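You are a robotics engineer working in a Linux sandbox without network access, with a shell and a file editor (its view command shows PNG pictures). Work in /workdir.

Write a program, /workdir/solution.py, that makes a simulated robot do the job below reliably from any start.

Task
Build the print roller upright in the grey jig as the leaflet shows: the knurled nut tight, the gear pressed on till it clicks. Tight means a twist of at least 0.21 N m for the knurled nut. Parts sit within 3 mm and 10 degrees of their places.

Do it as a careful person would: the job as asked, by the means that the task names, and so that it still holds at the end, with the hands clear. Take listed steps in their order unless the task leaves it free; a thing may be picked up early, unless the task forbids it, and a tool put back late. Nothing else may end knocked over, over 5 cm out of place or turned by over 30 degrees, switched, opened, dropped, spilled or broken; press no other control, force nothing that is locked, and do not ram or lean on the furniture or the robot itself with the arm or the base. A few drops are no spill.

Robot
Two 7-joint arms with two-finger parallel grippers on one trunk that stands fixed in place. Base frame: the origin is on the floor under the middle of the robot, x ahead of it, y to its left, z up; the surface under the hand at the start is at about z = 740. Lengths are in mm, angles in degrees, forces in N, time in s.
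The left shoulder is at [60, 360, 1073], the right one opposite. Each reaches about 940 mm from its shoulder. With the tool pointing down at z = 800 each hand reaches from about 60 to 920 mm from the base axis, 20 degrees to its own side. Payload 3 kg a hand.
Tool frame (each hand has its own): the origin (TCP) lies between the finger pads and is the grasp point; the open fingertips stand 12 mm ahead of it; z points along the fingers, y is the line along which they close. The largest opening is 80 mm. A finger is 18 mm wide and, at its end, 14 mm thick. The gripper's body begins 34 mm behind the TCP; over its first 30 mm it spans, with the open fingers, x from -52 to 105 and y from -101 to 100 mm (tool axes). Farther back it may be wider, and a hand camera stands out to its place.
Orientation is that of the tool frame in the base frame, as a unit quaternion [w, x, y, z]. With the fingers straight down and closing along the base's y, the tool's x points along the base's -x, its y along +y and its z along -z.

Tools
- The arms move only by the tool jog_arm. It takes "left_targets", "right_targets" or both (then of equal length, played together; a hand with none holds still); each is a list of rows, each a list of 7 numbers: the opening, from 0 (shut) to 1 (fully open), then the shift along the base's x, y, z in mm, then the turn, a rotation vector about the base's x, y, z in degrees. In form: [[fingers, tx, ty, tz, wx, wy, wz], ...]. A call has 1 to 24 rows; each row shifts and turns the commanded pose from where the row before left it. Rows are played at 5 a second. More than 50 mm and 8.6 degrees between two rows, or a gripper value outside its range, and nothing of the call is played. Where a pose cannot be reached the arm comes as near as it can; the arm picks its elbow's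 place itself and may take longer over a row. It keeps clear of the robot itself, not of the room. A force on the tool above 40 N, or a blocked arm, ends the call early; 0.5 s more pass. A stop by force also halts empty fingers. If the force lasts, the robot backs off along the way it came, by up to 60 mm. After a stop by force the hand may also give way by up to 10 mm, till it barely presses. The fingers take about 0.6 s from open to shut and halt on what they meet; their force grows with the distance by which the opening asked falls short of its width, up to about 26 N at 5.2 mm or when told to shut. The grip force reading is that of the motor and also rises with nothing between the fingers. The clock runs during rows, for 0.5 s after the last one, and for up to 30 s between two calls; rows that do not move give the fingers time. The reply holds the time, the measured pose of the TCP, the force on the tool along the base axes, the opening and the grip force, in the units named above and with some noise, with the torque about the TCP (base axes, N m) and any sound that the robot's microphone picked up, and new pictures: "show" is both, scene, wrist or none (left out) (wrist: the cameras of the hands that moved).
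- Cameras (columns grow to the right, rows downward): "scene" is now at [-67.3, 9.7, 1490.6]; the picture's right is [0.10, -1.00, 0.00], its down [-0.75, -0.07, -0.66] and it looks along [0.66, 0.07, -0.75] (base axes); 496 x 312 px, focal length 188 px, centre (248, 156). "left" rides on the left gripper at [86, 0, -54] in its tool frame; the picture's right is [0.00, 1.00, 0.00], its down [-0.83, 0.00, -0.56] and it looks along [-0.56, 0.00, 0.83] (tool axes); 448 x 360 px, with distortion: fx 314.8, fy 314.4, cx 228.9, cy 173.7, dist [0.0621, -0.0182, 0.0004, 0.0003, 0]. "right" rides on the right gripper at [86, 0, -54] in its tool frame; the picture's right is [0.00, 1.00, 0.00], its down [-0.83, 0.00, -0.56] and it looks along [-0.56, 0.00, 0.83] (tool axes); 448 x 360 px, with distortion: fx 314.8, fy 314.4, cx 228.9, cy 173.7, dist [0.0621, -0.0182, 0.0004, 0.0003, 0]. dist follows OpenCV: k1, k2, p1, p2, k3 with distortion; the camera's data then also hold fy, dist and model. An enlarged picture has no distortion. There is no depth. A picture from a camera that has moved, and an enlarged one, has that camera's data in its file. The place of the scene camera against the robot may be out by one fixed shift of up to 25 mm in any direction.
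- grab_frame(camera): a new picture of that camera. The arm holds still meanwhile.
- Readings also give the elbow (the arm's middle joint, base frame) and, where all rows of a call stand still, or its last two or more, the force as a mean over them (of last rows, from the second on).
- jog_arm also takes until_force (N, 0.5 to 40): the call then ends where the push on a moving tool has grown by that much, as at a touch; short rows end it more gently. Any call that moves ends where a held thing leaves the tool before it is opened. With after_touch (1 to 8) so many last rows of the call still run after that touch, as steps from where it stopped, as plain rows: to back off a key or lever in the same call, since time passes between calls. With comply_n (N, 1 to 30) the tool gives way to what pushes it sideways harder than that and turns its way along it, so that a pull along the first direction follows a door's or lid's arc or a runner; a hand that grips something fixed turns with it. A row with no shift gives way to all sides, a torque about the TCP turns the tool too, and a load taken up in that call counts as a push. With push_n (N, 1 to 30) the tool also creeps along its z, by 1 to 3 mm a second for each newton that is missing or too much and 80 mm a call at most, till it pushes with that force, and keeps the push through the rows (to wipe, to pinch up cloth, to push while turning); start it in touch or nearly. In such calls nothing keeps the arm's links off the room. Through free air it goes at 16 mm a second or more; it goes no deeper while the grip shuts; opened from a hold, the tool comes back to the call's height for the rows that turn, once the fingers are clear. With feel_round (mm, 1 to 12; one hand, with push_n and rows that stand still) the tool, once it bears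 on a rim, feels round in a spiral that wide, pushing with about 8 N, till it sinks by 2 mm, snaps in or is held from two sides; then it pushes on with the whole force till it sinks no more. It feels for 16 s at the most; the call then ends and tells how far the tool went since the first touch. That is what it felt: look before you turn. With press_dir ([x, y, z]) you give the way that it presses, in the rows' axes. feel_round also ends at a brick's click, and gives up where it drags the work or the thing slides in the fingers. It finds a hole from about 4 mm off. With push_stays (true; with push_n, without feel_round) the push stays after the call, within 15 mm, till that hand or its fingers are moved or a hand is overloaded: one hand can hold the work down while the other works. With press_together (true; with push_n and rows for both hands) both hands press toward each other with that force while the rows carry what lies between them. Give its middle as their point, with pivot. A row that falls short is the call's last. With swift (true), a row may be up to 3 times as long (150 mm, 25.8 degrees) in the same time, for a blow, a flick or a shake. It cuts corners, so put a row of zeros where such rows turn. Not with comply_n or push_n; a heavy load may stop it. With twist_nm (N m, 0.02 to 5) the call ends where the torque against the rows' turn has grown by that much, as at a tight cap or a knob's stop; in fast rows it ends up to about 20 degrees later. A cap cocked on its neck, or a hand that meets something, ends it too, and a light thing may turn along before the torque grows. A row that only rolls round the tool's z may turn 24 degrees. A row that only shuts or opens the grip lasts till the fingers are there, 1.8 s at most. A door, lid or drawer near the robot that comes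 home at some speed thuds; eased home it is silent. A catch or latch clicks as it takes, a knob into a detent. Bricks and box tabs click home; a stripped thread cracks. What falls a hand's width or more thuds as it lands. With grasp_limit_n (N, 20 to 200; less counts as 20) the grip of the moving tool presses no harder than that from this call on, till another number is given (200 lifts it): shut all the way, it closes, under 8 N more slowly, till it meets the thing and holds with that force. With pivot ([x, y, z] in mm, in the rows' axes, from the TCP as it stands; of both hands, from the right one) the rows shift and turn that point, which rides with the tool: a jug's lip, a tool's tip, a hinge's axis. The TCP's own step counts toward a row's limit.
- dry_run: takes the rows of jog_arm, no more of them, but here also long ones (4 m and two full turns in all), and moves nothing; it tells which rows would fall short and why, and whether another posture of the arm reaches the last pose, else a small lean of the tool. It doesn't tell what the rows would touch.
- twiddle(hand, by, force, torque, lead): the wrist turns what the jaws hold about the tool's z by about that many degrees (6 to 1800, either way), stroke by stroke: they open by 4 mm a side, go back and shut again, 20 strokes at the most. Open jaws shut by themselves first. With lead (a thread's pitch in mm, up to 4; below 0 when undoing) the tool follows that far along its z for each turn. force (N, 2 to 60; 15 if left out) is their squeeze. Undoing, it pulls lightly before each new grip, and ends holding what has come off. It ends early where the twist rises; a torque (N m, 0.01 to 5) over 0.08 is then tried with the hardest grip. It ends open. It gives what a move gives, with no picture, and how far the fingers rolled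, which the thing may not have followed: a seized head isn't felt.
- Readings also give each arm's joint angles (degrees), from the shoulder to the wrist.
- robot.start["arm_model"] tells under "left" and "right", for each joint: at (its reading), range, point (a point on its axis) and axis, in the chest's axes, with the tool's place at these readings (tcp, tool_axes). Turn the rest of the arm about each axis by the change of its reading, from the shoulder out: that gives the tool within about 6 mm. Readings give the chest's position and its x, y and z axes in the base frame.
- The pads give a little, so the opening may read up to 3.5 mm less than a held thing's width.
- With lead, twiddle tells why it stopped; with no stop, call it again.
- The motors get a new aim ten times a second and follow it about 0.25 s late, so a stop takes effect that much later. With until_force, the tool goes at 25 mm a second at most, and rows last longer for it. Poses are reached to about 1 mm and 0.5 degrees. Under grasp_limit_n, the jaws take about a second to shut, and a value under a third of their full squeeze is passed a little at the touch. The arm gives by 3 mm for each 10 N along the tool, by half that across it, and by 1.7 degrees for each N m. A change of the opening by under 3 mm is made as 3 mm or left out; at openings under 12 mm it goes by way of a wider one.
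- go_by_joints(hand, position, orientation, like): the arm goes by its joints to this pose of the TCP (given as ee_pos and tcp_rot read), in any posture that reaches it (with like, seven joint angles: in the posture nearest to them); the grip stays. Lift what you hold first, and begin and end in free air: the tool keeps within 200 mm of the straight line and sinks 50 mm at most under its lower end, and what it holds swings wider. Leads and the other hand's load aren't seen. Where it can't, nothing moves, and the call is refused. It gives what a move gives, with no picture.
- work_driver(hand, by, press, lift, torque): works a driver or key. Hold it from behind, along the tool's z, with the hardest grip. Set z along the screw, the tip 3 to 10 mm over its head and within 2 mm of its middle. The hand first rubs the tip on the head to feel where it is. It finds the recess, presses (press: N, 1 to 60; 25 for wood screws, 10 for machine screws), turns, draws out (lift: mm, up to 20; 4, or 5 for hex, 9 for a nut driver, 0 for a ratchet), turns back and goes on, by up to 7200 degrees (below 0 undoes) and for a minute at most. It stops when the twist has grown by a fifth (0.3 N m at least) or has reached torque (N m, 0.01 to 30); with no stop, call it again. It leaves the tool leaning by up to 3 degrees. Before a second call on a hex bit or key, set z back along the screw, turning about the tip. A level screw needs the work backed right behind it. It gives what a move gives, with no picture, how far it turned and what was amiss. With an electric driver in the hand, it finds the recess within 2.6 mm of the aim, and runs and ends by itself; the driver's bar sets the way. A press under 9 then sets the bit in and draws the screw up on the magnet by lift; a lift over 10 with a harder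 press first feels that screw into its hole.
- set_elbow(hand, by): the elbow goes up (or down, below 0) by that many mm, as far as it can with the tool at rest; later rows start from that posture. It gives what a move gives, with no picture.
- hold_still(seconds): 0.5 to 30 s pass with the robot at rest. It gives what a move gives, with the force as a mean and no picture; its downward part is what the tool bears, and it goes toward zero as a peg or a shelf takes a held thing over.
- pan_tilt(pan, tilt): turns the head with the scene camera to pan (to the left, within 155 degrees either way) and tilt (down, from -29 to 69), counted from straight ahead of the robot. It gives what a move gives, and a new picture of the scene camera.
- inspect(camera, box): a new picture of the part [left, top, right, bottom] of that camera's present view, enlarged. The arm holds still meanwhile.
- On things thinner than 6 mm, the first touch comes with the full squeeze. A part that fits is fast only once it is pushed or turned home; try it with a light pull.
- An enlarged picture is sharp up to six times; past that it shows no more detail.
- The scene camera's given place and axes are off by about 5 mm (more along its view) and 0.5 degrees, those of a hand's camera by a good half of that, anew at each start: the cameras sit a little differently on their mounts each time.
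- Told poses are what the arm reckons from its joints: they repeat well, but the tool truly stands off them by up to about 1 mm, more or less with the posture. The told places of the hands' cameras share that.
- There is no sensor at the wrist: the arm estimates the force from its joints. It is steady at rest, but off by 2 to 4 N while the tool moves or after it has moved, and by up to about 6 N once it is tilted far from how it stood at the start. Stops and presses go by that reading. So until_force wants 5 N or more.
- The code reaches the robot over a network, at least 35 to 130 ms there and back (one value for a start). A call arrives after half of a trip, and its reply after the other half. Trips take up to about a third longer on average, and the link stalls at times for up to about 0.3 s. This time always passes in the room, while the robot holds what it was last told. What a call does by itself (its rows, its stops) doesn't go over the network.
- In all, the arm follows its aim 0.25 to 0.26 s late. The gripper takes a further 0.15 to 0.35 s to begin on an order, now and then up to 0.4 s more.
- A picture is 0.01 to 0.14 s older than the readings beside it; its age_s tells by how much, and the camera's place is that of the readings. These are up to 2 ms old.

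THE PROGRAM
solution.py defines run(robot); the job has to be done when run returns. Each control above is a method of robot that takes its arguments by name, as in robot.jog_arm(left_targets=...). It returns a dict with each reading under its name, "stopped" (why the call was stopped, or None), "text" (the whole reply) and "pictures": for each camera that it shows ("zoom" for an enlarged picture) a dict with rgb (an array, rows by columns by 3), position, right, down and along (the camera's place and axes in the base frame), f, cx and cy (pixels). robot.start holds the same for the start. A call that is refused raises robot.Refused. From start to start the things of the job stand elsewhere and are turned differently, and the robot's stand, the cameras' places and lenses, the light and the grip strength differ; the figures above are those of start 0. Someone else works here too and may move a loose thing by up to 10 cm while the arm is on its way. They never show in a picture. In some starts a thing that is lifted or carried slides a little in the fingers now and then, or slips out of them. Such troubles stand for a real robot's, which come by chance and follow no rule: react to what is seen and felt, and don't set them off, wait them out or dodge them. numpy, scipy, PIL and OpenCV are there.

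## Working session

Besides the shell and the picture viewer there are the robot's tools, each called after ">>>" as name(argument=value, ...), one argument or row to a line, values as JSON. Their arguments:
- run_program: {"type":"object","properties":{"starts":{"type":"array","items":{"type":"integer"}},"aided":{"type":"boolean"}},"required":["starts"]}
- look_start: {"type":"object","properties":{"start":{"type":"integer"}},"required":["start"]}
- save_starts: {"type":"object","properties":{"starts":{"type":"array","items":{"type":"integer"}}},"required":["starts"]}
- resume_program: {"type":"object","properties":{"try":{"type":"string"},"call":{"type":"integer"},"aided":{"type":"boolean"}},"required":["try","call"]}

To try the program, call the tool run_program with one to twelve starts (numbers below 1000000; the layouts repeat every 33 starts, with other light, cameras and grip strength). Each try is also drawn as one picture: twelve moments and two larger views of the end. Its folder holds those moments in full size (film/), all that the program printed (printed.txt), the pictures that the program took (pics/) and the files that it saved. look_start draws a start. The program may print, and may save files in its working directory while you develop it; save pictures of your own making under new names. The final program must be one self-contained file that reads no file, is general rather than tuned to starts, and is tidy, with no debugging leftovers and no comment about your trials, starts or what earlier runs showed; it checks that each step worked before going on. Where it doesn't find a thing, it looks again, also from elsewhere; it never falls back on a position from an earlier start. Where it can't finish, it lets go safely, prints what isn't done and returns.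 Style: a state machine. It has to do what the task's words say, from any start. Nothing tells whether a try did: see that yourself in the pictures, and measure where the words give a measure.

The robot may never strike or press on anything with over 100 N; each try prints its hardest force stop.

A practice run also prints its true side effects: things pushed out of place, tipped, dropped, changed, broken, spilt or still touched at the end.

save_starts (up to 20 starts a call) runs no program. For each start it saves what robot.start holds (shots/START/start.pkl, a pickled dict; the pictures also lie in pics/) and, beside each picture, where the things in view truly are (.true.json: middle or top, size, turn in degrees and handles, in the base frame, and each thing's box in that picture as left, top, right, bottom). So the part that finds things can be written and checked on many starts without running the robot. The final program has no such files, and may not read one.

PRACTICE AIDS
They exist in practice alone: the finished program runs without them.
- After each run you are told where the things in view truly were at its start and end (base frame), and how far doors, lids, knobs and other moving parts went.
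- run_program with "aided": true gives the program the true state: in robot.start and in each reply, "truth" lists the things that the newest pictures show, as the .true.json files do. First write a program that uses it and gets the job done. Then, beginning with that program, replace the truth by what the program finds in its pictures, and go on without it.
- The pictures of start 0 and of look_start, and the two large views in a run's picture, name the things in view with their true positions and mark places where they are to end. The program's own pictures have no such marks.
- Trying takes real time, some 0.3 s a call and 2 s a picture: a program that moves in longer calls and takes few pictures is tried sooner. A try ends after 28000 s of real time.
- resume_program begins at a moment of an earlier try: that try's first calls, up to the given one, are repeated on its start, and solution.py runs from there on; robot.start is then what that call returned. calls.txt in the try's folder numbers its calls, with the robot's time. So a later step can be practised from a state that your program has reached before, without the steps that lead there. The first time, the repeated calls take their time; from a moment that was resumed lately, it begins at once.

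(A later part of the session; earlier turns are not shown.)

```bash
cd /workdir && cat src/d_things.py src/e_body.py
```

```text
# ---------------------------------------------------------------- the things of the job
# A solid is (frame, half sizes, rounding): a box whose footprint is widened by `rounding` all round.

def box(low, high):
    return pose(np.add(low, high) / 2), np.subtract(high, low) / 2, 0.0


def drum(diameter, low, high):
    return pose((0, 0, (low + high) / 2)), np.array([0, 0, (high - low) / 2]), diameter / 2


def placed(frame, solids):
    return [(frame @ own, half, rounding) for own, half, rounding in solids]


@dataclass(frozen=True, eq=False)
class Kind:
    name: str
    width: float            # between the fingers
    height: float           # of its frame over what it lies on
    period: float           # the turn after which it looks the same; 0 if it is round
    outline: np.ndarray     # its edges as seen from above, in its frame
    sketch: np.ndarray      # a rough, level outline to search for
    solids: list
    proof: float            # the share of its outline that has to be seen
    tint: tuple = ()        # bounds of its brightness, redness and blueness against the table
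    rests: tuple = ((0, 0),)    # by how much it may lie raised and pitched


@dataclass(eq=False)
class Thing:
    kind: Kind
    frame: np.ndarray

    @property
    def place(self):
        return self.frame[:3, 3]

    @property
    def solids(self):
        return placed(self.frame, self.kind.solids)


def part(name, width, height, period, rim, hole, proof, tint):
    """A kind of flat part with a hole. Its frame lies in the middle of its top face."""
    sketch = np.concatenate([circle(width, count=64), circle(2 * norm(hole[:, 0], axis=1).mean(), count=32)])
    return Kind(name, width, height, period, np.concatenate([rim, hole]), sketch, [drum(width + 1, -height, 0)],
                proof, tint)


def teeth(count, root, tip):
    corners = ((-0.34, root), (-0.16, tip), (0.16, tip), (0.34, root))
    return polygon([turn(Z, (tooth + share) * 360 / count) @ X * radius
                    for tooth in range(count) for share, radius in corners], 1)


def flanks(start, end, count):
    """A line and its mirror image across the x-z plane."""
    return np.concatenate([line(start, end, count) * [1, side, 1] for side in (1, -1)])


def rung(x, half_width, height, count=6):
    return line((x, -half_width, height), (x, half_width, height), count)


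DISC = part("bearer disc", 52.8, 8, 90, circle(52.8), square(14.8), 0.72, ((-0.6, 1.5), (-0.2, 0.2), (-0.25, 0.25)))
RED = part("red ring", 51.5, 20, 90, circle(51.5), square(14.8), 0.65, ((-1.2, 0.6), (0.45, 1.5), (-0.4, 0.2)))
BLUE = part("blue ring", 51.5, 20, 90, circle(51.5), square(14.8), 0.65, ((-1.2, 0.6), (-0.9, -0.1), (0.25, 0.9)))
SPACER = part("white spacer", 36, 9, 0, circle(36), circle(20.8), 0.7, ((0.0, 1.5), (-0.2, 0.2), (-0.25, 0.25)))
NUT = part("knurled nut", 31.5, 12, 0, circle(31.5), circle(10.4), 0.55, ((-1.0, 0.8), (0.0, 0.45), (-1.6, -0.4)))
GEAR = part("gear", 43.5, 11, 18, teeth(20, 18, 22), circle(7.7, count=24), 0.45,
            ((-2.0, -0.25), (-0.2, 0.2), (-0.2, 0.25)))
PARTS = [DISC, RED, BLUE, SPACER, NUT, GEAR]

# The spindle's frame lies in its middle, with x toward its tip. It rests in its cradle, or aslant on the table.
SPINDLE = Kind("spindle", 14, 29, 360,
               np.concatenate([flanks((-64, 7, 7), (60, 7, 7), 24), flanks((52, 7, 7), (58, 4.7, 4.7), 3),
                               flanks((-87, 6, 6), (-70, 6, 6), 5), flanks((74, 3.5, 0), (87, 3.5, 0), 5),
                               rung(52, 7, 7), rung(58, 4.7, 4.7), rung(-87, 6, 6), rung(-90, 4.5, 4.5),
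                               *(circle(28, x, 24)[7:18] @ turn(Y, -90) for x in (-68, -64))]),
               np.concatenate([flanks((-70, 7, 3), (60, 7, 3), 24), flanks((-90, 6, 3), (-70, 6, 3), 8),
                               flanks((58, 4, 3), (90, 4, 3), 6), rung(-90, 6, 3, 8), rung(54, 7, 3),
                               rung(-69, 14, 3, 10), rung(-63, 14, 3, 10)]),
               [box((-90, -7, -7), (90, 7, 7)), box((-68, -14, -14), (-64, 14, 14))],
               0.68, rests=((0, 0), (-19, 3.4)))

# The jig's frame lies on top of its socket.
JIG = Kind("jig", 40, 30, 90, np.concatenate([square(40, 0, 8), square(12.5, -1, 12)]),
           np.concatenate([square(40, 0, 12), square(13.5, 0, 6)]),
           [box((-45, -45, -30), (45, 45, -21)), box((-20, -20, -30), (20, 20, 0))], 0.65)
FOOT, COLLAR, TIP = -20, 6, 160     # heights on the standing spindle, over the jig's frame
LEAD, THREAD = 1.5, 9.0             # the pitch of its thread, and the way that the nut goes on it
CRADLE = [box((-58, -19, -29), (50, 19, -23)),      # in the frame of the spindle that lies in it
          box((-56, -17, -29), (-44, 17, 3)), box((36, -17, -29), (48, 17, 3))]
OTHER_WORK = [box((165, -95, -30), (800, 62, -6)), box((295, -150, -30), (800, 150, 40))]      # behind the jig

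# The leaflet's frame lies in the middle of its lower edge. It leans back, and the wall is right behind it.
SHEET = pose(axes=turn(X, 62))
LEAFLET_OUTLINE = apply(SHEET, np.concatenate([line((210, 0, 0), (-210, 0, 0), 20),
                                               line((-210, 0, 0), (-210, 200, 0)), line((210, 200, 0), (210, 0, 0))]))
LEAFLET = placed(SHEET, [box((-214, 0, -60), (214, 302, 3))]) + [box((-214, 50, 0), (214, 200, 90))]
WALL = [box((-2000, 205, -740), (2000, 400, 1500))]

BUILD = [SPINDLE, DISC, RED, SPACER, BLUE, SPACER, RED, SPACER, BLUE, DISC, NUT, GEAR]      # as the leaflet shows


def has_colour(view, kind, frame):
    """Whether the face around a part's hole has the colour of its kind, and is lighter than the hole."""
    face, table, hole = (np.log(view.colour(apply(frame, circle(size)[:, 0])) + 5)
                         for size in (0.75 * kind.width, kind.width + 40, 3))
    red, green, blue = face - table
    tint = (red + green + blue) / 3, red - green, blue - green
    return all(low < value < high for value, (low, high) in zip(tint, kind.tint)) and face.mean() > hole.mean()


def measure(view, kind, frame):
    """The exact frame of a thing that shows within some mm of a frame, and the share of its outline seen there."""
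    yaws = span(kind.period / 2, kind.period / 16) if kind in PARTS and kind.period else span(4, 1)
    nudges = grid(span(6, 1.2), span(6, 1.2), 0, 0, 0, yaws if kind.period else 0)
    fits = []
    for rise, pitch in kind.rests:
        height = TABLE + kind.height + rise
        fit = pose(view.at_height(frame[:3, 3], height), turn(Z, heading(frame[:, 0])) @ turn(Y, pitch))
        fit, _ = search([view], kind.outline, fit, nudges, 1.2)
        fit, share = settle([view], kind.outline, fit, (3, 3, 0.3, 0, 0, 5 * bool(kind.period)))
        fits.append((pose(view.at_height(fit[:3, 3], height), fit[:3, :3]), share))
    return max(fits, key=lambda fit: fit[1])


def find(top_view, kind):
    """The frames of the things of a kind that a picture shows, the clearest first."""
    view = top_view.view
    yaws = [0] if kind in PARTS else np.arange(-kind.period / 2, kind.period / 2, 5)
    matches = [(score, shifted(frame, shift))
               for frame in (pose((0, 0, TABLE + kind.height), turn(Z, yaw)) for yaw in yaws)
               for score, shift in top_view.matches(apply(frame, kind.sketch), 0.35 if kind in PARTS else 0.48)]
    frames = [frame for _, frame in sorted(matches, key=lambda match: -match[0])]
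    frames = [frame for frame in frames if has_colour(view, kind, frame)] if kind in PARTS else frames[:3]
    fits = sorted((measure(view, kind, frame) for frame in frames), key=lambda fit: -fit[1])
    return [frame for frame, share in fits
            if share > kind.proof and view.shows(apply(frame, kind.outline[:, 0])).mean() > 0.75]


def find_leaflet(views, jig):
    """The frame of the leaflet, which stands to the left of the jig."""
    fits = []
    for yaw in span(12, 3):
        frame = pose((jig[0, 3], jig[1, 3] + 220, TABLE), turn(Z, yaw))
        frame, _ = search(views, LEAFLET_OUTLINE, frame, grid(span(240, 8), span(120, 8), 0, 0, 0, 0), 8, sign=1)
        nudges = grid(span(16, 2), span(16, 2), 0, 0, 0, span(3, 0.6))
        fits.append(search(views, LEAFLET_OUTLINE, frame, nudges, 2.5, sign=1))
    frame, score = max(fits, key=lambda fit: fit[1])
    return frame if score > 0.6 else None


class Bench:
    """What is known of the work place."""

    def __init__(self):
        self.things = []        # the loose ones
        self.jig = self.leaflet = self.cradle = None
        self.built = 0          # how many steps of BUILD are done
        self.toward = 90        # the way the fingers point at the roller, which has to be square to it

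    def of_kind(self, kind):
        return [thing for thing in self.things if thing.kind is kind]

    def missing(self):
        needed = BUILD[self.built:]
        return [kind for kind in dict.fromkeys(needed) if len(self.of_kind(kind)) < needed.count(kind)]

    def notice(self, view):
        """Takes in what a picture shows, and returns the loose things in it."""
        top_view, seen = TopView(view), []
        for kind in PARTS + [SPINDLE] * (SPINDLE in self.missing()):
            frames = [frame for frame in find(top_view, kind) if not self.hides(view, frame)]
            seen += [Thing(kind, frame) for frame in frames[:BUILD[self.built:].count(kind)]]
        self.things = seen + [thing for thing in self.things
                              if all(norm(thing.place - new.place) > 20 for new in seen if new.kind is thing.kind)]
        if self.cradle is None and self.of_kind(SPINDLE):
            self.cradle = self.of_kind(SPINDLE)[0].frame
        return seen

    def hides(self, view, frame):
        """Whether the line of sight to a frame ends on the leaflet, with its drawings of parts, or on the roller."""
        if self.leaflet is None:
            return False
        sight = np.insert(np.linspace(view.place, frame[:3, 3], 60), 3, 0, axis=1)
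        return gaps(placed(self.leaflet, LEAFLET) + self.roller(self.built), sight).min() <= 0

    def seat(self, step):
        """The frame in which the thing of a step ends."""
        if step == 0:
            return nudged(self.jig, (0, 0, (FOOT + TIP) / 2, 0, -90, 0))
        top = TIP - 4 if BUILD[step] is GEAR else COLLAR + sum(kind.height for kind in BUILD[1:step + 1])
        return nudged(self.jig, (0, 0, top, 0, 0, 90 if BUILD[step] in (NUT, GEAR) else self.toward))

    def roller(self, built):
        """The solids of the roller after so many steps."""
        return [solid for step in range(built) for solid in placed(self.seat(step), BUILD[step].solids)]

    def solids(self, without=(), built=None):
        """All that the arms keep clear of. Until the leaflet is found, that is all below its top."""
        trunk = [box((-200, -140, 0), (60, 140, 1600)), *(placed(pose((60, y, 0)), [drum(180, 0, 980)])[0] for y in (-360, 360))]
        if self.leaflet is None:
            return [*trunk, box((200, -2000, 0), (2000, 2000, 1015)), box((-2000, 520, 0), (2000, 900, 2000))]
        return ([*trunk, box((-2000, -2000, 0), (2000, 2000, TABLE - 12))] + self.roller(built or self.built)
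                + placed(self.jig, JIG.solids + OTHER_WORK) + ([] if self.cradle is None else placed(self.cradle, CRADLE))
                + placed(self.leaflet, LEAFLET) + placed(pose(self.leaflet[:3, 3]), WALL)
                + [solid for thing in self.things if thing not in without for solid in thing.solids])


# ---------------------------------------------------------------- the shape and the kinematics of an arm

def lean(toward, degrees):
    """Tool axes with the camera on the side `toward`, and the fingers leaning that way from straight down."""
    return turn(Z, toward) @ turn(Y, -degrees) @ turn(X, 180)


def shell(low, high, padding):
    """Points (x, y, z, padding) all over the surface of a box."""
    points = grid(*(np.linspace(a, b, 2 + int((b - a) / 14)) for a, b in zip(low, high)), padding)
    return points[((points[:, :3] == low) | (points[:, :3] == high)).any(1)]


@cache
def hand_points(opening):
    finger = np.concatenate([shell((-9, opening / 2, -10), (9, opening / 2 + 15, 12), 2),
                             shell((-10, opening / 2 + 8, -34), (10, opening / 2 + 26, -22), 2)])
    return np.concatenate([finger, finger * [1, -1, 1, 1],
                           shell((-18, -101, -95), (18, 101, -34), 5),      # body
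                           shell((-52, -18, -80), (-28, 18, -38), 5),       # box on its back
                           shell((30, -16, -90), (110, 16, -54), 5),        # camera
                           grid(0, (-75, 75), -125, 30),                    # fittings behind the body
                           grid(0, 0, (-105, -140, -175, -210, -245), 55)])  # wrist


def gaps(solids, points):
    """How far each point (x, y, z, padding) is from the nearest solid, up to 30 mm."""
    flat = points.reshape(-1, 4)
    nearest = np.full(len(flat), 30.0)
    for frame, half, rounding in solids:
        near = np.flatnonzero(flat[:, 2] - flat[:, 3] < frame[2, 3] + abs(frame[2, :3]) @ half + 30)
        over = np.maximum(abs(apply(inv(frame), flat[near, :3])) - half, 0)
        gap = np.hypot(np.maximum(np.hypot(over[:, 0], over[:, 1]) - rounding, 0), over[:, 2])
        nearest[near] = np.minimum(nearest[near], gap - flat[near, 3])
    return nearest.reshape(points.shape[:-1])


def padded(frames, points):
    """Points (x, y, z, padding) of each of several frames, in the base's axes."""
    moved = apply(frames, points[:, :3])
    return np.concatenate([moved, np.broadcast_to(points[:, 3:], moved.shape[:-1] + (1,))], axis=-1)


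def reached(postures):
    return ~np.isnan(postures[..., 0])


class Chain:
    """The joints of an arm. Its methods take many postures at once."""

    SEEDS = np.array([(0, 10, 0, 110, forearm, 60, wrist)
                      for forearm, wrist in ((0, -160), (0, -50), (0, 60), (-130, 0), (130, -90))], float)

    def __init__(self, model, chest):
        self.at = np.array(model["at"])
        self.low, self.high = np.array(model["range"]).T + [[4], [-4]]
        self.points = apply(chest, np.array(model["point"]))
        self.axes = unit(np.array(model["axis"])) @ chest[:3, :3].T
        self.tool = chest @ pose(model["tcp"], Rotation.from_matrix(np.transpose(model["tool_axes"])).as_matrix())

    def forward(self, postures):
        """The tool's frames, and a point on each joint's axis and its direction."""
        frames, points, axes = pose(np.zeros((len(postures), 3))), [], []
        for point, axis, angles in zip(self.points, self.axes, (postures - self.at).T):
            points.append(apply(frames, point))
            axes.append(frames[:, :3, :3] @ axis)
            spin = turn(axis, angles[:, None])
            frames = frames @ pose(point - spin @ point, spin)
        return frames @ self.tool, np.stack(points, axis=1), np.stack(axes, axis=1)

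    def solve(self, goals, postures):
        """Postures with a high elbow that reach the goals, found from the given ones; nan where there is none."""
        weights = np.array([1, 1, 1, 5, 5, 5])
        for zeal in np.r_[np.ones(30), np.linspace(1, 0, 10), np.zeros(10)]:
            tools, points, axes = self.forward(postures)
            misses = step_between(tools, goals) * weights
            rates = np.concatenate([np.radians(np.cross(axes, tools[:, None, :3, 3] - points)), axes], -1) * weights
            rates *= ((postures > self.low) & (postures < self.high))[..., None]
            wish = 0.5 * (postures.clip(self.low + 25, self.high - 25) - postures)
            wish[:, :3] += 2 * np.radians(np.cross(axes, points[:, 3:4] - points))[:, :3, 2]
            rest = misses - np.einsum("nj,njk->nk", zeal * wish, rates)
            damped = np.swapaxes(rates, 1, 2) @ rates + 0.02 * np.eye(6)
            change = zeal * wish + (rates @ np.linalg.solve(damped, rest[..., None]))[..., 0]
            change *= 20 / np.maximum(abs(change).max(1, keepdims=True), 20)
            postures = (postures + change).clip(self.low, self.high)
        return np.where(norm(misses, axis=1, keepdims=True) < 0.3, postures, np.nan)

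    def postures(self, goals):
        """For each goal the least twisted posture that reaches it; nan where there is none."""
        found = self.solve(np.repeat(goals, len(self.SEEDS), axis=0), np.tile(self.SEEDS, (len(goals), 1)))
        found = found.reshape(len(goals), len(self.SEEDS), 7)
        twist = np.nan_to_num(abs(found[..., [0, 2, 4]]).sum(-1), nan=np.inf)
        return found[np.arange(len(goals)), twist.argmin(1)]

    def links(self, postures):
        """Balls (x, y, z, radius) around the elbow, the forearm and the wrist's joint."""
        _, points, axes = self.forward(postures)
        elbow, wrist = points[:, 3], points[:, 4]
        centres = [elbow + share * (wrist - elbow) + side * axes[:, joint]
                   for share, joint in ((0, 3), (0.3, 3), (0.6, 5), (0.8, 5), (1, 5)) for side in (-55, 55)]
        return np.insert(np.stack(centres, axis=1), 3, 70.0, axis=-1)
```

```bash
cd /workdir && cat src/f_arm.py
```

```text
# ---------------------------------------------------------------- an arm at work

OPEN = 80           # the widest opening
HOVER = 70          # how far over a grasp the hand arrives and leaves
MARGIN = 12         # kept from everything while travelling


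class Trouble(Exception):
    """A step did not work."""


class Arm:
    def __init__(self, robot, side, rest):
        self.robot, self.side, self.rest = robot, side, rest
        chest = pose(robot.start["chest position"], np.transpose(robot.start["chest axes"]))
        self.chain = Chain(robot.start["arm_model"][side], chest)
        self.picture = robot.start["pictures"][side]
        self.mount = true_mount(self.picture)       # the camera's frame on the tool, once it is known
        self.opening = OPEN
        self.load = None        # the held thing, with its frame on the tool
        self.heard = ""
        self.read(robot.start)

    def read(self, reply):
        """Takes the readings from a reply, and notices when the load is gone."""
        w, *xyz = reply[f"{self.side}_tcp_rot"]
        self.tool = pose(reply[f"{self.side}_ee_pos"], Rotation.from_quat([*xyz, w]).as_matrix())
        self.posture = np.array(reply[f"{self.side}_joint angles"], float)
        self.width = reply[f"{self.side}_width"]
        self.heard += str(reply.get("heard") or "")
        if self.load and ("left the tool" in (reply["stopped"] or "") or self.width < self.load.kind.width - 6):
            name, self.load = self.load.kind.name, None
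            raise Trouble(f"the {name} slipped out of the fingers")
        return reply

    # seeing

    def camera(self):
        return self.tool @ (CAMERA_MOUNT if self.mount is None else self.mount)

    def look(self):
        self.read(self.robot.hold_still(seconds=0.7))
        self.picture = self.robot.grab_frame(camera=self.side)["pictures"][self.side]
        if self.mount is None and self.opening == OPEN:
            self.mount = true_mount(self.picture)
        return View(self.picture, self.camera())

    def look_closely(self, place, radius):
        """An enlarged view of what lies around a place."""
        self.read(self.robot.hold_still(seconds=0.7))
        view = View(self.picture, self.camera())
        half = radius * view.focal[0] / view.depth(place) * view.size / view.size[1]
        corners = (view.project(place) + [-half, half]).clip(0, view.size)
        reply = self.robot.inspect(camera=self.side, box=[int(value) for value in corners.flat])
        return View(reply["pictures"]["zoom"], self.camera())

    # moving

    def jog(self, steps, **options):
        """Plays steps as rows. Returns whether a touch that was asked for ended them."""
        rows = np.insert(np.asarray(steps, float), 0, self.opening / OPEN, axis=1)
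        for some in np.array_split(rows, -(-len(rows) // 24)):
            stopped = self.read(self.robot.jog_arm(**{f"{self.side}_targets": some.tolist()}, **options))["stopped"]
            if stopped and not options:
                raise Trouble(f"the {self.side} arm was stopped: {stopped}")
            if stopped:
                return True
        return False

    def glide(self, goal, pace=20, **options):
        """Goes straight to a frame, by `pace` mm a row. Returns whether a touch ended the move."""
        step = step_between(self.tool, goal)
        count = 1 + int(max(norm(step[:3]) / pace, norm(step[3:]) / 4))
        return self.jog(np.tile(step / count, (count, 1)), **options)

    def feel(self, goal, force=8):
        """Goes gently toward a frame until it touches something. Returns by how many mm it fell short."""
        short = np.inf
        while True:         # a touch counts once it is felt twice at the same place
            touched = self.glide(goal, pace=3.5, until_force=force)
            short, before = norm(step_between(self.tool, goal)[:3]), short
            if not touched or short < 2.5 or short > before - 1.5:
                return short

    def rise(self, height):
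        if self.tool[2, 3] < height:
            self.glide(shifted(self.tool, Z * (height - self.tool[2, 3])))

    def set_fingers(self, opening):
        self.opening, self.load = opening, None
        self.jog(np.zeros((4, 6)))

    def grip(self, thing):
        self.set_fingers(0)
        if not -4.5 < self.width - thing.kind.width < 6:
            raise Trouble(f"the fingers closed to {self.width:.0f} mm, not on the {thing.kind.name}")
        frame = inv(self.tool) @ thing.frame
        aslant = np.degrees(np.arcsin(frame[1, 2]))     # the pads turn it square to themselves
        self.load = Thing(thing.kind, nudged(frame, (0, 0, 0, -aslant, 0, 0)))

    # planning

    def solids(self):
        """The arm as an obstacle for the other one."""
        balls = [*self.chain.links(self.posture[None])[0], (*apply(self.tool, -110 * Z), 130)]
        return [solid for *centre, radius in balls for solid in placed(pose(centre), [drum(2 * radius, -radius, radius)])]

    def rate(self, tools, opening, solids, lift=HOVER):
        """How well the hand can come down by `lift` to each of some frames: 0 with ease, -inf not at all."""
        room = np.min([gaps(solids, padded(shifted(tools, Z * lift * share), hand_points(opening))).min(1)
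                       for share in (0, 0.3, 0.65, 1)], axis=0)
        marks, free = np.full(len(tools), -np.inf), np.flatnonzero(room > 0)
        high = self.chain.postures(shifted(tools[free], Z * lift))
        free, high = free[reached(high)], high[reached(high)]
        low = self.chain.solve(tools[free], high)
        free, ends = free[reached(low)], np.stack([high, low])[:, reached(low)]
        slack = np.minimum(ends - self.chain.low, self.chain.high - ends).min((0, 2))
        elbow, wrist = ends[..., [3, 5]].min(0).T
        wants = (np.array([[8], [50], [20], [15]]) - [room[free], elbow, wrist, slack]).clip(0)
        fits = np.min([gaps(solids, self.chain.links(end)).min(1) for end in ends], axis=0) > MARGIN / 2
        marks[free[fits]] = [-0.2, -0.02, -0.02, -0.04] @ wants[:, fits] ** 2
        return marks

    def room(self, postures, solids):
        """How far the arm and its load are from the nearest solid in each posture."""
        points = [hand_points(self.load.kind.width if self.load else self.opening)]
        for frame, half, rounding in self.load.solids if self.load else ():
            corner = half + [rounding, rounding, 0]
            points.append(padded(frame, shell(-corner, corner, 2)))
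        hand = padded(self.chain.forward(postures)[0], np.concatenate(points))
        return gaps(solids, np.concatenate([hand, self.chain.links(postures)], axis=1)).min(1)

    def route(self, goal, solids):
        """Postures from here to the goal between which the joints can go straight, clear of the solids."""
        end = self.chain.postures(goal[None])[0]
        if not reached(end):
            raise Trouble(f"the {self.side} hand can't reach its goal")
        nodes = []
        for frame, posture in ((self.tool, self.posture), (goal, end)):
            inward = unit((self.chain.points[0] - frame[:3, 3]) * [1, 1, 0])
            detours = grid((0, 80, 160, 250), (0, 70, 180), (0, 120))[1:] @ [Z, inward, -Y]
            vias = self.chain.solve(shifted(frame, detours), np.tile(posture, (len(detours), 1)))
            vias = np.vstack([posture, vias[reached(vias)]])
            nodes.append([tuple(posture), *map(tuple, vias[self.room(vias, solids) > MARGIN])])

        @cache
        def clear(start, stop):
            postures = np.linspace(start, stop, 2 + int(abs(np.subtract(stop, start)).max()))
            room, places = self.room(postures, solids), self.chain.forward(postures)[0][:, :3, 3]
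            swing = norm(places - np.linspace(places[0], places[-1], len(places)), axis=1).max()
            dip = places[[0, -1], 2].min() - places[:, 2].min()
            return swing < 180 and dip < 40 and (room > np.linspace(*room[[0, -1]].clip(max=MARGIN), len(room)) - 2).all()

        routes = [(nodes[0][0], first, second, nodes[1][0]) for first, second in itertools.product(*nodes)]
        for route in sorted(routes, key=lambda route: norm(np.diff(route, axis=0)[:, :6], axis=1).sum()):
            if all(map(clear, route, route[1:])):
                return np.array(list(dict.fromkeys(route)))
        raise Trouble(f"the {self.side} hand finds no clear way")

    def swing(self, posture):
        """Goes to a posture by the joints; in two halves if the robot finds no way for the whole."""
        tool = self.chain.forward(posture[None])[0][0]
        *xyz, w = Rotation.from_matrix(tool[:3, :3]).as_quat()
        try:
            reply = self.read(self.robot.go_by_joints(hand=self.side, position=tool[:3, 3].tolist(),
                                                      orientation=[w, *xyz], like=posture.tolist()))
        except self.robot.Refused:
            if abs(posture - self.posture).max() < 40:
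                raise
            self.swing((self.posture + posture) / 2)
            return self.swing(posture)
        if reply["stopped"] or norm(step_between(self.tool, tool)) > 8:
            raise Trouble(f"the {self.side} arm didn't get to its goal: {reply['stopped']}")

    def travel(self, goal, solids):
        """Goes to a frame on a planned way."""
        for posture in self.route(goal, solids)[1:]:
            self.swing(posture)
```

```bash
cd /workdir && sed -n 1,260p src/g_job.py
```

```text
# ---------------------------------------------------------------- ways to hold the tool

SLANT = 40          # of the fingers that thread a part, so that the spindle passes in front of the palm
HIGH = 1070         # a height at which the hands are over everything
INWARD = np.array([-1, -0.8, 0])        # toward the robot and away from the leaflet


def aimed_at(place, ways):
    """For each way (toward, slant, height) to hold the tool, its frame with a place in the middle of its picture."""
    tools = np.array([pose(Z * height, lean(toward, slant)) for toward, slant, height in ways])
    sights, eyes = (tools @ CAMERA_MOUNT)[:, :3, 2:].transpose(2, 0, 1)
    return shifted(tools, place - eyes - sights * ((place - eyes) / sights[:, 2:])[:, 2:])


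def opening_for(kind):
    return kind.width + (22 if kind is SPINDLE else 14)


def depth_below(axes, opening):
    """How far the hand reaches below its TCP."""
    return (hand_points(opening)[:, :3] @ -axes[2, :3]).max()


def over(thing, toward, slant, short=0.0):
    """The tool's frame for a grasp of a lying part, with the fingertips just over what it lies on."""
    axes = lean(toward, slant)
    height = depth_below(axes, opening_for(thing.kind)) + (1.5 if slant else 2.5) - thing.kind.height
    return pose(thing.place + Z * height - turn(Z, toward) @ X * short, axes)


def mounting_grasps(thing, side):
    """The grasps in which a thing can go straight onto the roller from a side, and what speaks against each."""
    kind, yaw = thing.kind, heading(thing.frame[:, 0])
    if kind is SPINDLE:
        rolls = span(30, 2.5)
        tools = nudged(thing.frame, grid(0, 0, 0, 180 + rolls, 0, 0)) @ pose(-2 * Z)
        tools[:, 2, 3] = [max(tool[2, 3], TABLE + 1.5 + depth_below(tool, opening_for(kind))) for tool in tools]
        return tools, abs(rolls) / 1.5
    if kind in (NUT, GEAR):
        tools = [over(thing, yaw + toward, 0) for toward in range(9, 360, 18)]
    else:
        tools = [over(thing, yaw + toward, SLANT, short=2) for toward in range(0, 360, kind.period or 15)]
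    return np.array(tools), np.array([abs(wrap(heading(tool[:, 0]) - side)) / 60 for tool in tools])


def any_grasps(thing):
    """The grasps in which a part can be moved elsewhere, and what speaks against each."""
    ways = [(toward, *way) for toward in range(0, 360, 10)
            for way in ((0, 0), (15, 0), (28, 0), (40, 2), (45, thing.kind.height / 2))]
    return np.array([over(thing, *way) for way in ways]), np.dot(ways, [0, 0.02, 0.3])


def hooks(thing, opening):
    """The tool's frames with the edge of one fingertip in a part's hole."""
    return np.array([pose(thing.place - 3 * Z, lean(toward, slant) @ turn(X, -side * roll))
                     @ pose((9, side * (opening / 2 + 7), -12))
                     for toward, slant, side, roll in grid(span(40, 10), (30, 36, 42), (1, -1), (0, 8))])


def best_pull(thing, tool, opening, solids, slack=0.0):
    """The most useful shift that the hand can make with a part on its fingertip."""
    rim = np.insert(circle(thing.kind.width, -thing.kind.height)[:, 0], 3, 2, axis=1)
    points = np.concatenate([padded(tool, hand_points(opening)), padded(thing.frame, rim)])
    ways, pulls = turn(Z, np.arange(180, 271, 15)[:, None]) @ X, [np.zeros(3)]
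    for length in range(0, 101, 10):
        if len(ways):
            ways = ways[gaps(solids, padded(pose(length * ways), points)).min(1) > -slack]
            pulls += list(length * ways)
    return max(pulls, key=INWARD.dot)


def squared(thing, frame):
    """A thing with the one of its look-alike frames whose x is nearest to that of another frame."""
    yaw, period = wrap(heading(frame[:, 0]) - heading(thing.frame[:, 0])), thing.kind.period
    return Thing(thing.kind, yawed(thing.frame, yaw - wrap(yaw, period) if period else yaw))


@dataclass
class Plan:
    thing: Thing
    arm: Arm
    tool: np.ndarray    # where the hand takes hold
    opening: float
    purpose: str        # "mount", "set aside" or "slide"
    mark: float         # how easy it is; -inf if it is impossible


def best_of(plans):
    return max(plans, key=lambda plan: plan.mark)


# ---------------------------------------------------------------- the state machine

class Job:
    """Each state is a method that does one step, checks it and returns the next state."""

    STATIONS = ((400, 320), (400, 0), (620, 0), (840, 0), (840, 300), (620, 320))
    MORE_STATIONS = ((510, 430), (330, 420), (330, 160), (330, -130), (510, -150), (730, -150), (900, 150), (680, 160))
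    FEELING = ((0, 0, 0), (0, 0, 0), (0, 2, 0), (0, -2, 0), (2, 0, 0), (-2, 0, 0), (0, 0, 4), (0, 0, -4))   # x, y, yaw
    MOST_TROUBLES = 10

    def __init__(self, robot):
        self.robot, self.bench = robot, Bench()
        self.left = Arm(robot, "left", pose((400, 280, 1100), lean(90, 0)))
        self.right = Arm(robot, "right", pose((400, -430, 1100), lean(180, 0)))
        self.arm = self.right       # the one at work
        self.plan = None
        self.tried = []             # the tool's frames of the plans that were begun
        self.thread_left = THREAD   # how far the nut has still to go down
        self.fastened = set()       # the kinds that were turned tight or clicked home

    def run(self):
        state, troubles = self.prepare, 0
        while state:
            try:
                state = state()
            except (Trouble, self.robot.Refused) as trouble:
                print(f"{state.__name__}: {trouble}")
                troubles += 1
                state = None if state == self.give_up else self.recover if troubles < self.MOST_TROUBLES else self.give_up
        left = [kind.name for kind in BUILD[self.bench.built:]]
        print(f"Not done: {', '.join(left)}" if left else "The print roller is built.")

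    # moving and seeing

    def go(self, arm, goal):
        """Takes an arm to a frame, once the other one is out of its way."""
        other = self.left if arm is self.right else self.right
        if self.arm is other:
            other.travel(other.rest, self.bench.solids() + arm.solids())
            self.arm = arm
        arm.travel(goal, self.bench.solids() + other.solids())

    def over_jig(self, height, back=0):
        """The tool's frame over the jig, slanted as it is to thread a part."""
        return self.bench.jig @ pose(Z * height, turn(Z, self.bench.toward)) @ pose(-X * back, lean(0, SLANT))

    def look_down_at(self, place):
        """A view from high up of a place on the table; None if the left hand can't get one."""
        ways = grid(range(0, 360, 45), (34, 20, 5), HIGH)
        tools = aimed_at((*place[:2], TABLE), ways)
        marks = self.left.rate(tools, OPEN, self.bench.solids(), lift=0) + 0.2 * ways[:, 1]
        marks -= 0.01 * norm(step_between(self.left.tool, tools)[:, 3:], axis=1)
        if marks.max() == -np.inf:
            return None
        self.go(self.left, tools[marks.argmax()])
        return self.left.look()

    def measure_load(self):
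        """Sees how a part really sits between the fingers. Returns whether it was seen."""
        arm, kind = self.arm, self.arm.load.kind
        view = arm.look()
        frame = arm.tool @ arm.load.frame
        for nudges in (grid(span(9, 1), span(1, 1), span(9, 1), 0, span(12, 3), 0),
                       grid(span(1, 0.5), span(1, 0.5), span(1, 1), 0, 0, span(8, 1) if kind.period else 0)):
            frame, _ = search([view], kind.outline, frame, nudges, 0.8)
        frame, share = settle([view], kind.outline, frame, (3, 1, 3, 1, 3, 3 * bool(kind.period)), (1.2, 0.7, 0.5))
        if share > 0.8 * kind.proof:
            arm.load.frame = inv(arm.tool) @ frame
        return share > 0.8 * kind.proof

    def measure_spindle(self):
        """Sees with the other hand's camera how the held spindle stands to the socket. Returns whether it was seen."""
        left, right, jig = self.left, self.right, self.bench.jig
        solids, middle = self.bench.solids() + left.solids(), jig[:3, 3] + 75 * Z
        ways = grid((-90, -105, -120), (-25, -32), (1000, 1040, 1080))
        tools = aimed_at(middle, ways)
        right.travel(tools[np.argmax(right.rate(tools, OPEN, solids, lift=0) + ways @ [0.2, 0, -0.01])], solids)
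        view = right.look_closely(middle, 110)
        right.travel(right.rest, solids)
        seen, _ = search([view], JIG.outline, jig, grid(span(10, 0.5), 0, span(10, 0.5), 0, 0, 0), 0.8)
        seen, jig_share = settle([view], JIG.outline, seen, (2, 0, 2, 0, 0, 0), (1, 0.5))
        view.place = view.place + (jig - seen)[:3, 3]
        outline, frame = SPINDLE.outline @ turn(X, -90), left.tool @ left.load.frame
        frame, _ = search([view], outline, frame, grid(span(14, 1), 0, span(10, 1), 0, span(15, 0.75), 0), 1.0)
        frame, share = settle([view], outline, frame, (2, 0, 2, 0, 2, 0), (1.2, 0.7, 0.5))
        if min(share, jig_share) > 0.5:
            left.load.frame = inv(left.tool) @ frame
        return min(share, jig_share) > 0.5

    # planning

    def choice(self, thing, arm, tools, drawbacks, opening, purpose, solids):
        """The plan with the best of some frames of the tool. Those that were tried before count for less."""
        repeats = sum(norm(step_between(tried, tools), axis=1) < 20 for tried in self.tried)
        marks = arm.rate(tools, opening, solids) - drawbacks - 3 * repeats
        return Plan(thing, arm, tools[marks.argmax()], opening, purpose, marks.max())

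    def to_mount(self, thing, without=(), built=None):
        """The best way to take a thing straight to the roller."""
        return self.choice(thing, self.left, *mounting_grasps(thing, self.bench.toward), opening_for(thing.kind),
                           "mount", self.bench.solids([thing, *without], built))

    def to_move(self, thing, without=(), built=None):
        """The best way to get a part to a better place: in the fingers or, where that is hard, by sliding it."""
        solids, grasps = self.bench.solids([thing, *without], built), any_grasps(thing)
        plans = [self.choice(thing, arm, grasps[0], grasps[1] + bother, opening_for(thing.kind), "set aside", solids)
                 for arm, bother in ((self.left, 6), (self.right, 10))]
        for opening in (25, 45, 60, 75) if best_of(plans).mark < -16 else ():
            tools = hooks(thing, opening)
            gains = np.array([best_pull(thing, tool, opening, solids) @ INWARD for tool in tools])
            drawbacks = np.where(gains > 15, 24 - gains / 12, np.inf)
            plans.append(self.choice(thing, self.left, tools, drawbacks, opening, "slide", solids))
        return best_of(plans)

    def plans(self):
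        """What might be taken next, in order of preference."""
        bench, kind, planners = self.bench, BUILD[self.bench.built], (self.to_mount, self.to_move)
        parts = [thing for thing in bench.things if thing.kind in PARTS]
        early = [self.to_move(part) for part in parts if kind is SPINDLE and part.place[0] > bench.jig[0, 3] - 100]
        for plan in sorted(early, key=lambda plan: -plan.mark):     # first what the standing roller would shut in
            if all(plan.mark > planner(plan.thing, built=len(BUILD)).mark + 1 for planner in planners):
                yield plan
        ways = list(itertools.product(planners[:1] if kind is SPINDLE else planners, bench.of_kind(kind)))
        yield best_of(planner(thing) for planner, thing in ways)
        for planner, thing in ways:         # at last the neighbours that are in the hand's way
            plan = planner(thing, without=parts)
            hand = padded(plan.tool, hand_points(plan.opening))
            for other in parts:
                if plan.mark > -np.inf and other is not thing and gaps(other.solids, hand).min() <= 0:
                    yield self.to_move(other)

    def free_place(self):
        """The tool's frame that sets the held part down where it can be taken for mounting."""
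        arm, kind, solids = self.arm, self.arm.load.kind, self.bench.solids(built=len(BUILD))
        places = apply(self.bench.jig, grid(range(-390, -110, 25), range(-290, 130, 25), kind.height - JIG.height))
        others = np.array([thing.place for thing in self.bench.things] + [self.bench.jig[:3, 3]])
        space = norm(places[:, None] - others, axis=-1).min(1)
        merit = np.minimum(space, 130) - 0.1 * norm(places - arm.tool[:3, 3], axis=1)
        for place in places[space > 70][np.argsort(-merit[space > 70])]:
            frames = np.array([pose(place, turn(Z, yaw)) for yaw in range(0, 360, 15)])
            tools = frames @ inv(arm.load.frame)
            marks = arm.rate(tools, opening_for(kind), solids)
            marks -= 0.02 * norm(step_between(arm.tool, tools)[:, 3:], axis=1)
            for best in np.argsort(-marks)[:4]:
                if marks[best] > -np.inf and self.to_mount(Thing(kind, frames[best]), built=len(BUILD)).mark > -4:
                    return tools[best]
        raise Trouble(f"there is no free place for the {kind.name}")

    # the states

    def prepare(self):
        for arm in (self.left, self.right):
            arm.rise(HIGH)
        return self.survey

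    def survey(self):
        """Looks over the whole table for the jig, the leaflet and the loose things."""
        bench, views = self.bench, []
        for stations in (self.STATIONS, self.MORE_STATIONS):
            views += filter(None, map(self.look_down_at, stations))
            jigs = (frame for view in reversed(views) for frame in find(TopView(view), JIG))
            bench.jig = next(jigs, None)
            bench.leaflet = None if bench.jig is None else find_leaflet(views, bench.jig)
            if bench.leaflet is not None:
                for view in views:
                    bench.notice(view)
                return self.locate_socket
```

```bash
cd /workdir && sed -n 260,700p src/g_job.py
```

```text
                return self.locate_socket
        raise Trouble("the jig and the leaflet aren't both in sight")

    def locate_socket(self):
        """Measures the socket where the camera will see the held parts, so that its errors cancel."""
        bench, sides = self.bench, (90, -90, 0)
        tools = np.array([bench.jig @ pose(45 * Z, lean(toward, SLANT)) @ pose(-30 * Z) for toward in sides])
        bench.toward = sides[np.argmax(self.left.rate(tools, OPEN, bench.solids(), lift=130) - [0, 0.3, 3])]
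        for height in (110, 30):
            self.go(self.left, self.over_jig(height))
            frame, share = measure(self.left.look(), JIG, bench.jig)
            if share < 0.8 * JIG.proof:
                bench.leaflet = None
                raise Trouble("the jig isn't where it was seen")
            bench.jig = frame
        self.left.rise(bench.jig[2, 3] + 110)
        return self.choose

    def seek(self):
        """Looks for what is missing: where it was lost, and then everywhere."""
        stations = sorted(self.STATIONS + self.MORE_STATIONS, key=lambda place: norm(place - self.arm.tool[:2, 3]))
        for place in [self.arm.tool[:2, 3], *stations]:
            if view := self.look_down_at(place):
                self.bench.notice(view)
            if not self.bench.missing():
                return self.choose
        print(f"Not found: {', '.join(kind.name for kind in self.bench.missing())}")
        return self.give_up

    def choose(self):
        if self.bench.built == len(BUILD):
            return self.withdraw
        if self.bench.missing():
            return self.seek
        self.plan = next((plan for plan in self.plans() if plan.mark > -np.inf), None)
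        if self.plan is None:
            print(f"No hand can get at the {BUILD[self.bench.built].name}.")
            return self.give_up
        self.tried.append(self.plan.tool)
        return self.approach

    def approach(self):
        """Goes over the thing and sees that it and its neighbours still lie as planned."""
        plan, arm, bench, kind = self.plan, self.plan.arm, self.bench, self.plan.thing.kind
        self.go(arm, shifted(plan.tool, Z * HOVER))
        view = arm.look()
        frame, share = measure(view, kind, plan.thing.frame)
        bench.notice(view)
        bench.things = [thing for thing in bench.things
                        if thing.kind is not kind or norm(thing.place - plan.thing.place) > 20]
        if share < 0.9 * kind.proof:
            raise Trouble(f"the {kind.name} isn't where it was")
        thing = squared(Thing(kind, frame), plan.thing.frame)
        bench.things.append(thing)
        plan.thing, plan.tool = thing, thing.frame @ inv(plan.thing.frame) @ plan.tool
        room = gaps(bench.solids([thing]), padded(plan.tool, hand_points(plan.opening))).min()
        if room < -1.5 or norm(step_between(arm.tool, plan.tool)[3:]) > 10:
            return self.choose
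        arm.set_fingers(plan.opening)
        arm.glide(shifted(plan.tool, Z * 45))
        return self.slide if plan.purpose == "slide" else self.pick

    def slide(self):
        """Draws a part that can't be grasped toward the robot, with a fingertip in its hole."""
        arm, thing = self.arm, self.plan.thing
        if arm.feel(shifted(self.plan.tool, -7 * Z), force=6) > 13:
            raise Trouble(f"the fingertip doesn't get down to the {thing.kind.name}")
        pull = best_pull(thing, self.plan.tool, arm.opening, self.bench.solids([thing]), slack=1.5)
        arm.glide(shifted(arm.tool, pull), pace=4)
        thing.frame = shifted(thing.frame, pull)
        arm.rise(arm.tool[2, 3] + HOVER)
        arm.set_fingers(OPEN)
        self.bench.notice(arm.look())
        if norm(pull) < 10:
            raise Trouble(f"the {thing.kind.name} is hemmed in")
        return self.choose

    def pick(self):
        plan, arm = self.plan, self.arm
        if arm.feel(plan.tool) > 3.5:
            raise Trouble(f"the fingers don't get down beside the {plan.thing.kind.name}")
        self.bench.things.remove(plan.thing)
        arm.grip(squared(plan.thing, plan.tool))
        arm.glide(shifted(plan.tool, Z * HOVER), pace=12)
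        return self.mount if plan.purpose == "mount" else self.set_aside

    def set_aside(self):
        """Sets a part down on a free place, or the spindle back where it lay."""
        arm, kind = self.arm, self.arm.load.kind
        tool = self.plan.tool if kind is SPINDLE else self.free_place()
        frame = self.plan.thing.frame if kind is SPINDLE else tool @ arm.load.frame
        self.go(arm, shifted(tool, Z * HOVER))
        if kind is not SPINDLE and self.measure_load():
            tool = frame @ inv(arm.load.frame)
        if arm.feel(tool) > 12:
            raise Trouble(f"something lies where the {kind.name} was to go")
        self.bench.things.append(Thing(kind, frame))
        arm.set_fingers(opening_for(kind))
        arm.rise(tool[2, 3] + HOVER)
        arm.set_fingers(OPEN)
        return self.choose

    def mount(self):
        """Lowers the spindle into its socket or a part onto the spindle, feeling around where it meets a rim."""
        arm, kind, tip = self.left, self.left.load.kind, self.bench.jig[2, 3] + TIP
        seat = self.bench.seat(self.bench.built)
        free = -FOOT if kind is SPINDLE else tip + kind.height - seat[2, 3]
        # It is lowered to `aim` mm over its seat, and is on its way home once it is within `enough`.
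        aim, enough = {SPINDLE: (0, 5), NUT: (6, 14.5), GEAR: (0, 6)}.get(kind, (1.5, 6))
        arm.heard = ""
        for x, y, yaw in self.FEELING:
            self.go(arm, shifted(seat, Z * (free + 20)) @ inv(arm.load.frame))
            if not (self.measure_spindle() if kind is SPINDLE else self.measure_load()):
                raise Trouble(f"the {kind.name} doesn't sit well in the fingers")
            tool = shifted(yawed(seat, yaw) @ inv(arm.load.frame), (x, y, 0))
            barred = 0 if kind is SPINDLE else max(tip - 95 - tool[2, 3], 0)        # by the camera's bracket
            arm.glide(shifted(tool, Z * (free + 6)))
            if aim + arm.feel(shifted(tool, Z * (aim + barred))) < enough:
                break
            arm.rise(tool[2, 3] + free + 20)
        else:
            raise Trouble(f"the {kind.name} doesn't go on")
        arm.set_fingers(OPEN)
        if kind is SPINDLE:
            arm.glide(arm.tool @ pose((20, 0, -50)))
        else:
            arm.rise(tip + 35)
        return self.inspect

    def around_nut(self, height=0):
        """The tool's frame with the fingers around the nut, which stands at some height over its seat."""
        return self.bench.seat(self.bench.built) @ pose(Z * (height + 2), lean(0, 0))

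    def screw_down(self):
        """Turns the nut until it meets the disc. Where it binds too early, it is turned back to find the thread."""
        arm = self.left
        self.go(arm, self.around_nut(50))
        arm.glide(self.around_nut(THREAD))
        for _ in range(12):
            arm.travel(self.around_nut(max(self.thread_left, 0)), solids=[])
            reply = arm.read(self.robot.twiddle(hand=arm.side, by=360, torque=0.2, lead=LEAD))
            self.thread_left -= LEAD * reply["fingers rolled"] / 360
            if self.thread_left < (4 if reply["stopped"] else -4):
                return self.tighten
            if reply["stopped"]:
                arm.read(self.robot.twiddle(hand=arm.side, by=-180, lead=-LEAD))
                arm.set_fingers(OPEN)
                self.thread_left = min(self.thread_left + LEAD / 2, THREAD)
        raise Trouble("the nut binds on its thread")

    def tighten(self):
        """Turns the nut with the hardest grip against ever more twist, well beyond the twist that is asked for."""
        arm, held = self.left, []
        for twist in (0.25, 0.3, 0.3, 0.35, 0.35, 0.4):
            arm.set_fingers(opening_for(NUT))
            arm.travel(self.around_nut(), solids=[])
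            arm.set_fingers(0)
            if arm.jog(np.tile([0, 0, 0, 0, 0, -2], (20, 1)), twist_nm=twist):
                held.append(twist)
        arm.glide(yawed(arm.tool, 4.5))     # the roller goes back to the middle of its play in the socket
        arm.set_fingers(OPEN)
        arm.rise(self.bench.jig[2, 3] + TIP + 35)
        if len(held) < 3:
            raise Trouble("the nut doesn't get tight")
        self.fastened.add(NUT)
        return self.inspect

    def press(self):
        """Presses the gear home with the fingertips, one on each side of the pin."""
        arm = self.left
        top = self.bench.seat(self.bench.built) @ pose(12 * Z, lean(0, 0))
        self.go(arm, shifted(top, 30 * Z))
        arm.set_fingers(13)
        arm.glide(shifted(top, 8 * Z))
        for force in (22, 30, 36):
            if "snap" not in arm.heard:
                arm.glide(shifted(top, -Z * force), pace=1.5, until_force=force)
                arm.glide(shifted(top, 8 * Z))
        arm.glide(shifted(top, 30 * Z))
        arm.set_fingers(OPEN)
        if "snap" not in arm.heard:
            raise Trouble("the gear doesn't click")
        self.fastened.add(GEAR)
        return self.inspect

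    def inspect(self):
        """Sees from above whether the thing of this step sits where it belongs."""
        kind = BUILD[self.bench.built]
        seat = shifted(self.bench.jig, COLLAR * Z) if kind is SPINDLE else self.bench.seat(self.bench.built)
        rim = circle(28) if kind is SPINDLE else kind.outline[norm(kind.outline[:, 0], axis=1) > 12]
        self.go(self.left, self.over_jig(TIP + 35, back=20))
        view = self.left.look_closely(seat[:3, 3], 36)
        loose = kind in {NUT, GEAR} - self.fastened
        heights, yaws = (0, 3, 6, 9) if loose else 0, span(9, 1.5) if kind is GEAR else 0
        frame, _ = search([view], rim, seat, grid(span(2, 0.5), span(2, 0.5), heights, 0, 0, yaws), 0.6)
        frame, share = settle([view], rim, frame, (1, 1, 2, 0, 0, 2 * (kind is GEAR)), (1, 0.6, 0.4))
        if share < 0.45 or (abs(frame - seat)[:3, 3] > (2.5, 2.5, 15 if loose else 4.5)).any():
            print(f"The {kind.name} isn't on the roller.")
        elif loose:
            return self.screw_down if kind is NUT else self.press
        else:
            self.bench.built += 1
        return self.choose

    def recover(self):
        """Gets the hand clear after a trouble, and goes on from what it then holds and sees."""
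        arm, bench = self.arm, self.bench
        if bench.leaflet is None:
            return self.prepare
        at_roller = norm((arm.tool - bench.jig)[:2, 3]) < 40
        arm.rise(bench.jig[2, 3] + TIP + 45 if at_roller else TABLE + 20 + HOVER)
        if arm.load:
            return self.set_aside
        arm.set_fingers(OPEN)
        return self.inspect if at_roller and bench.built < len(BUILD) else self.choose

    def give_up(self):
        """Sets down what is held and takes the hands away."""
        if self.arm.load:
            self.set_aside()
        return self.withdraw()

    def withdraw(self):
        self.go(self.arm, self.arm.rest)


def run(robot):
    Job(robot).run()
```

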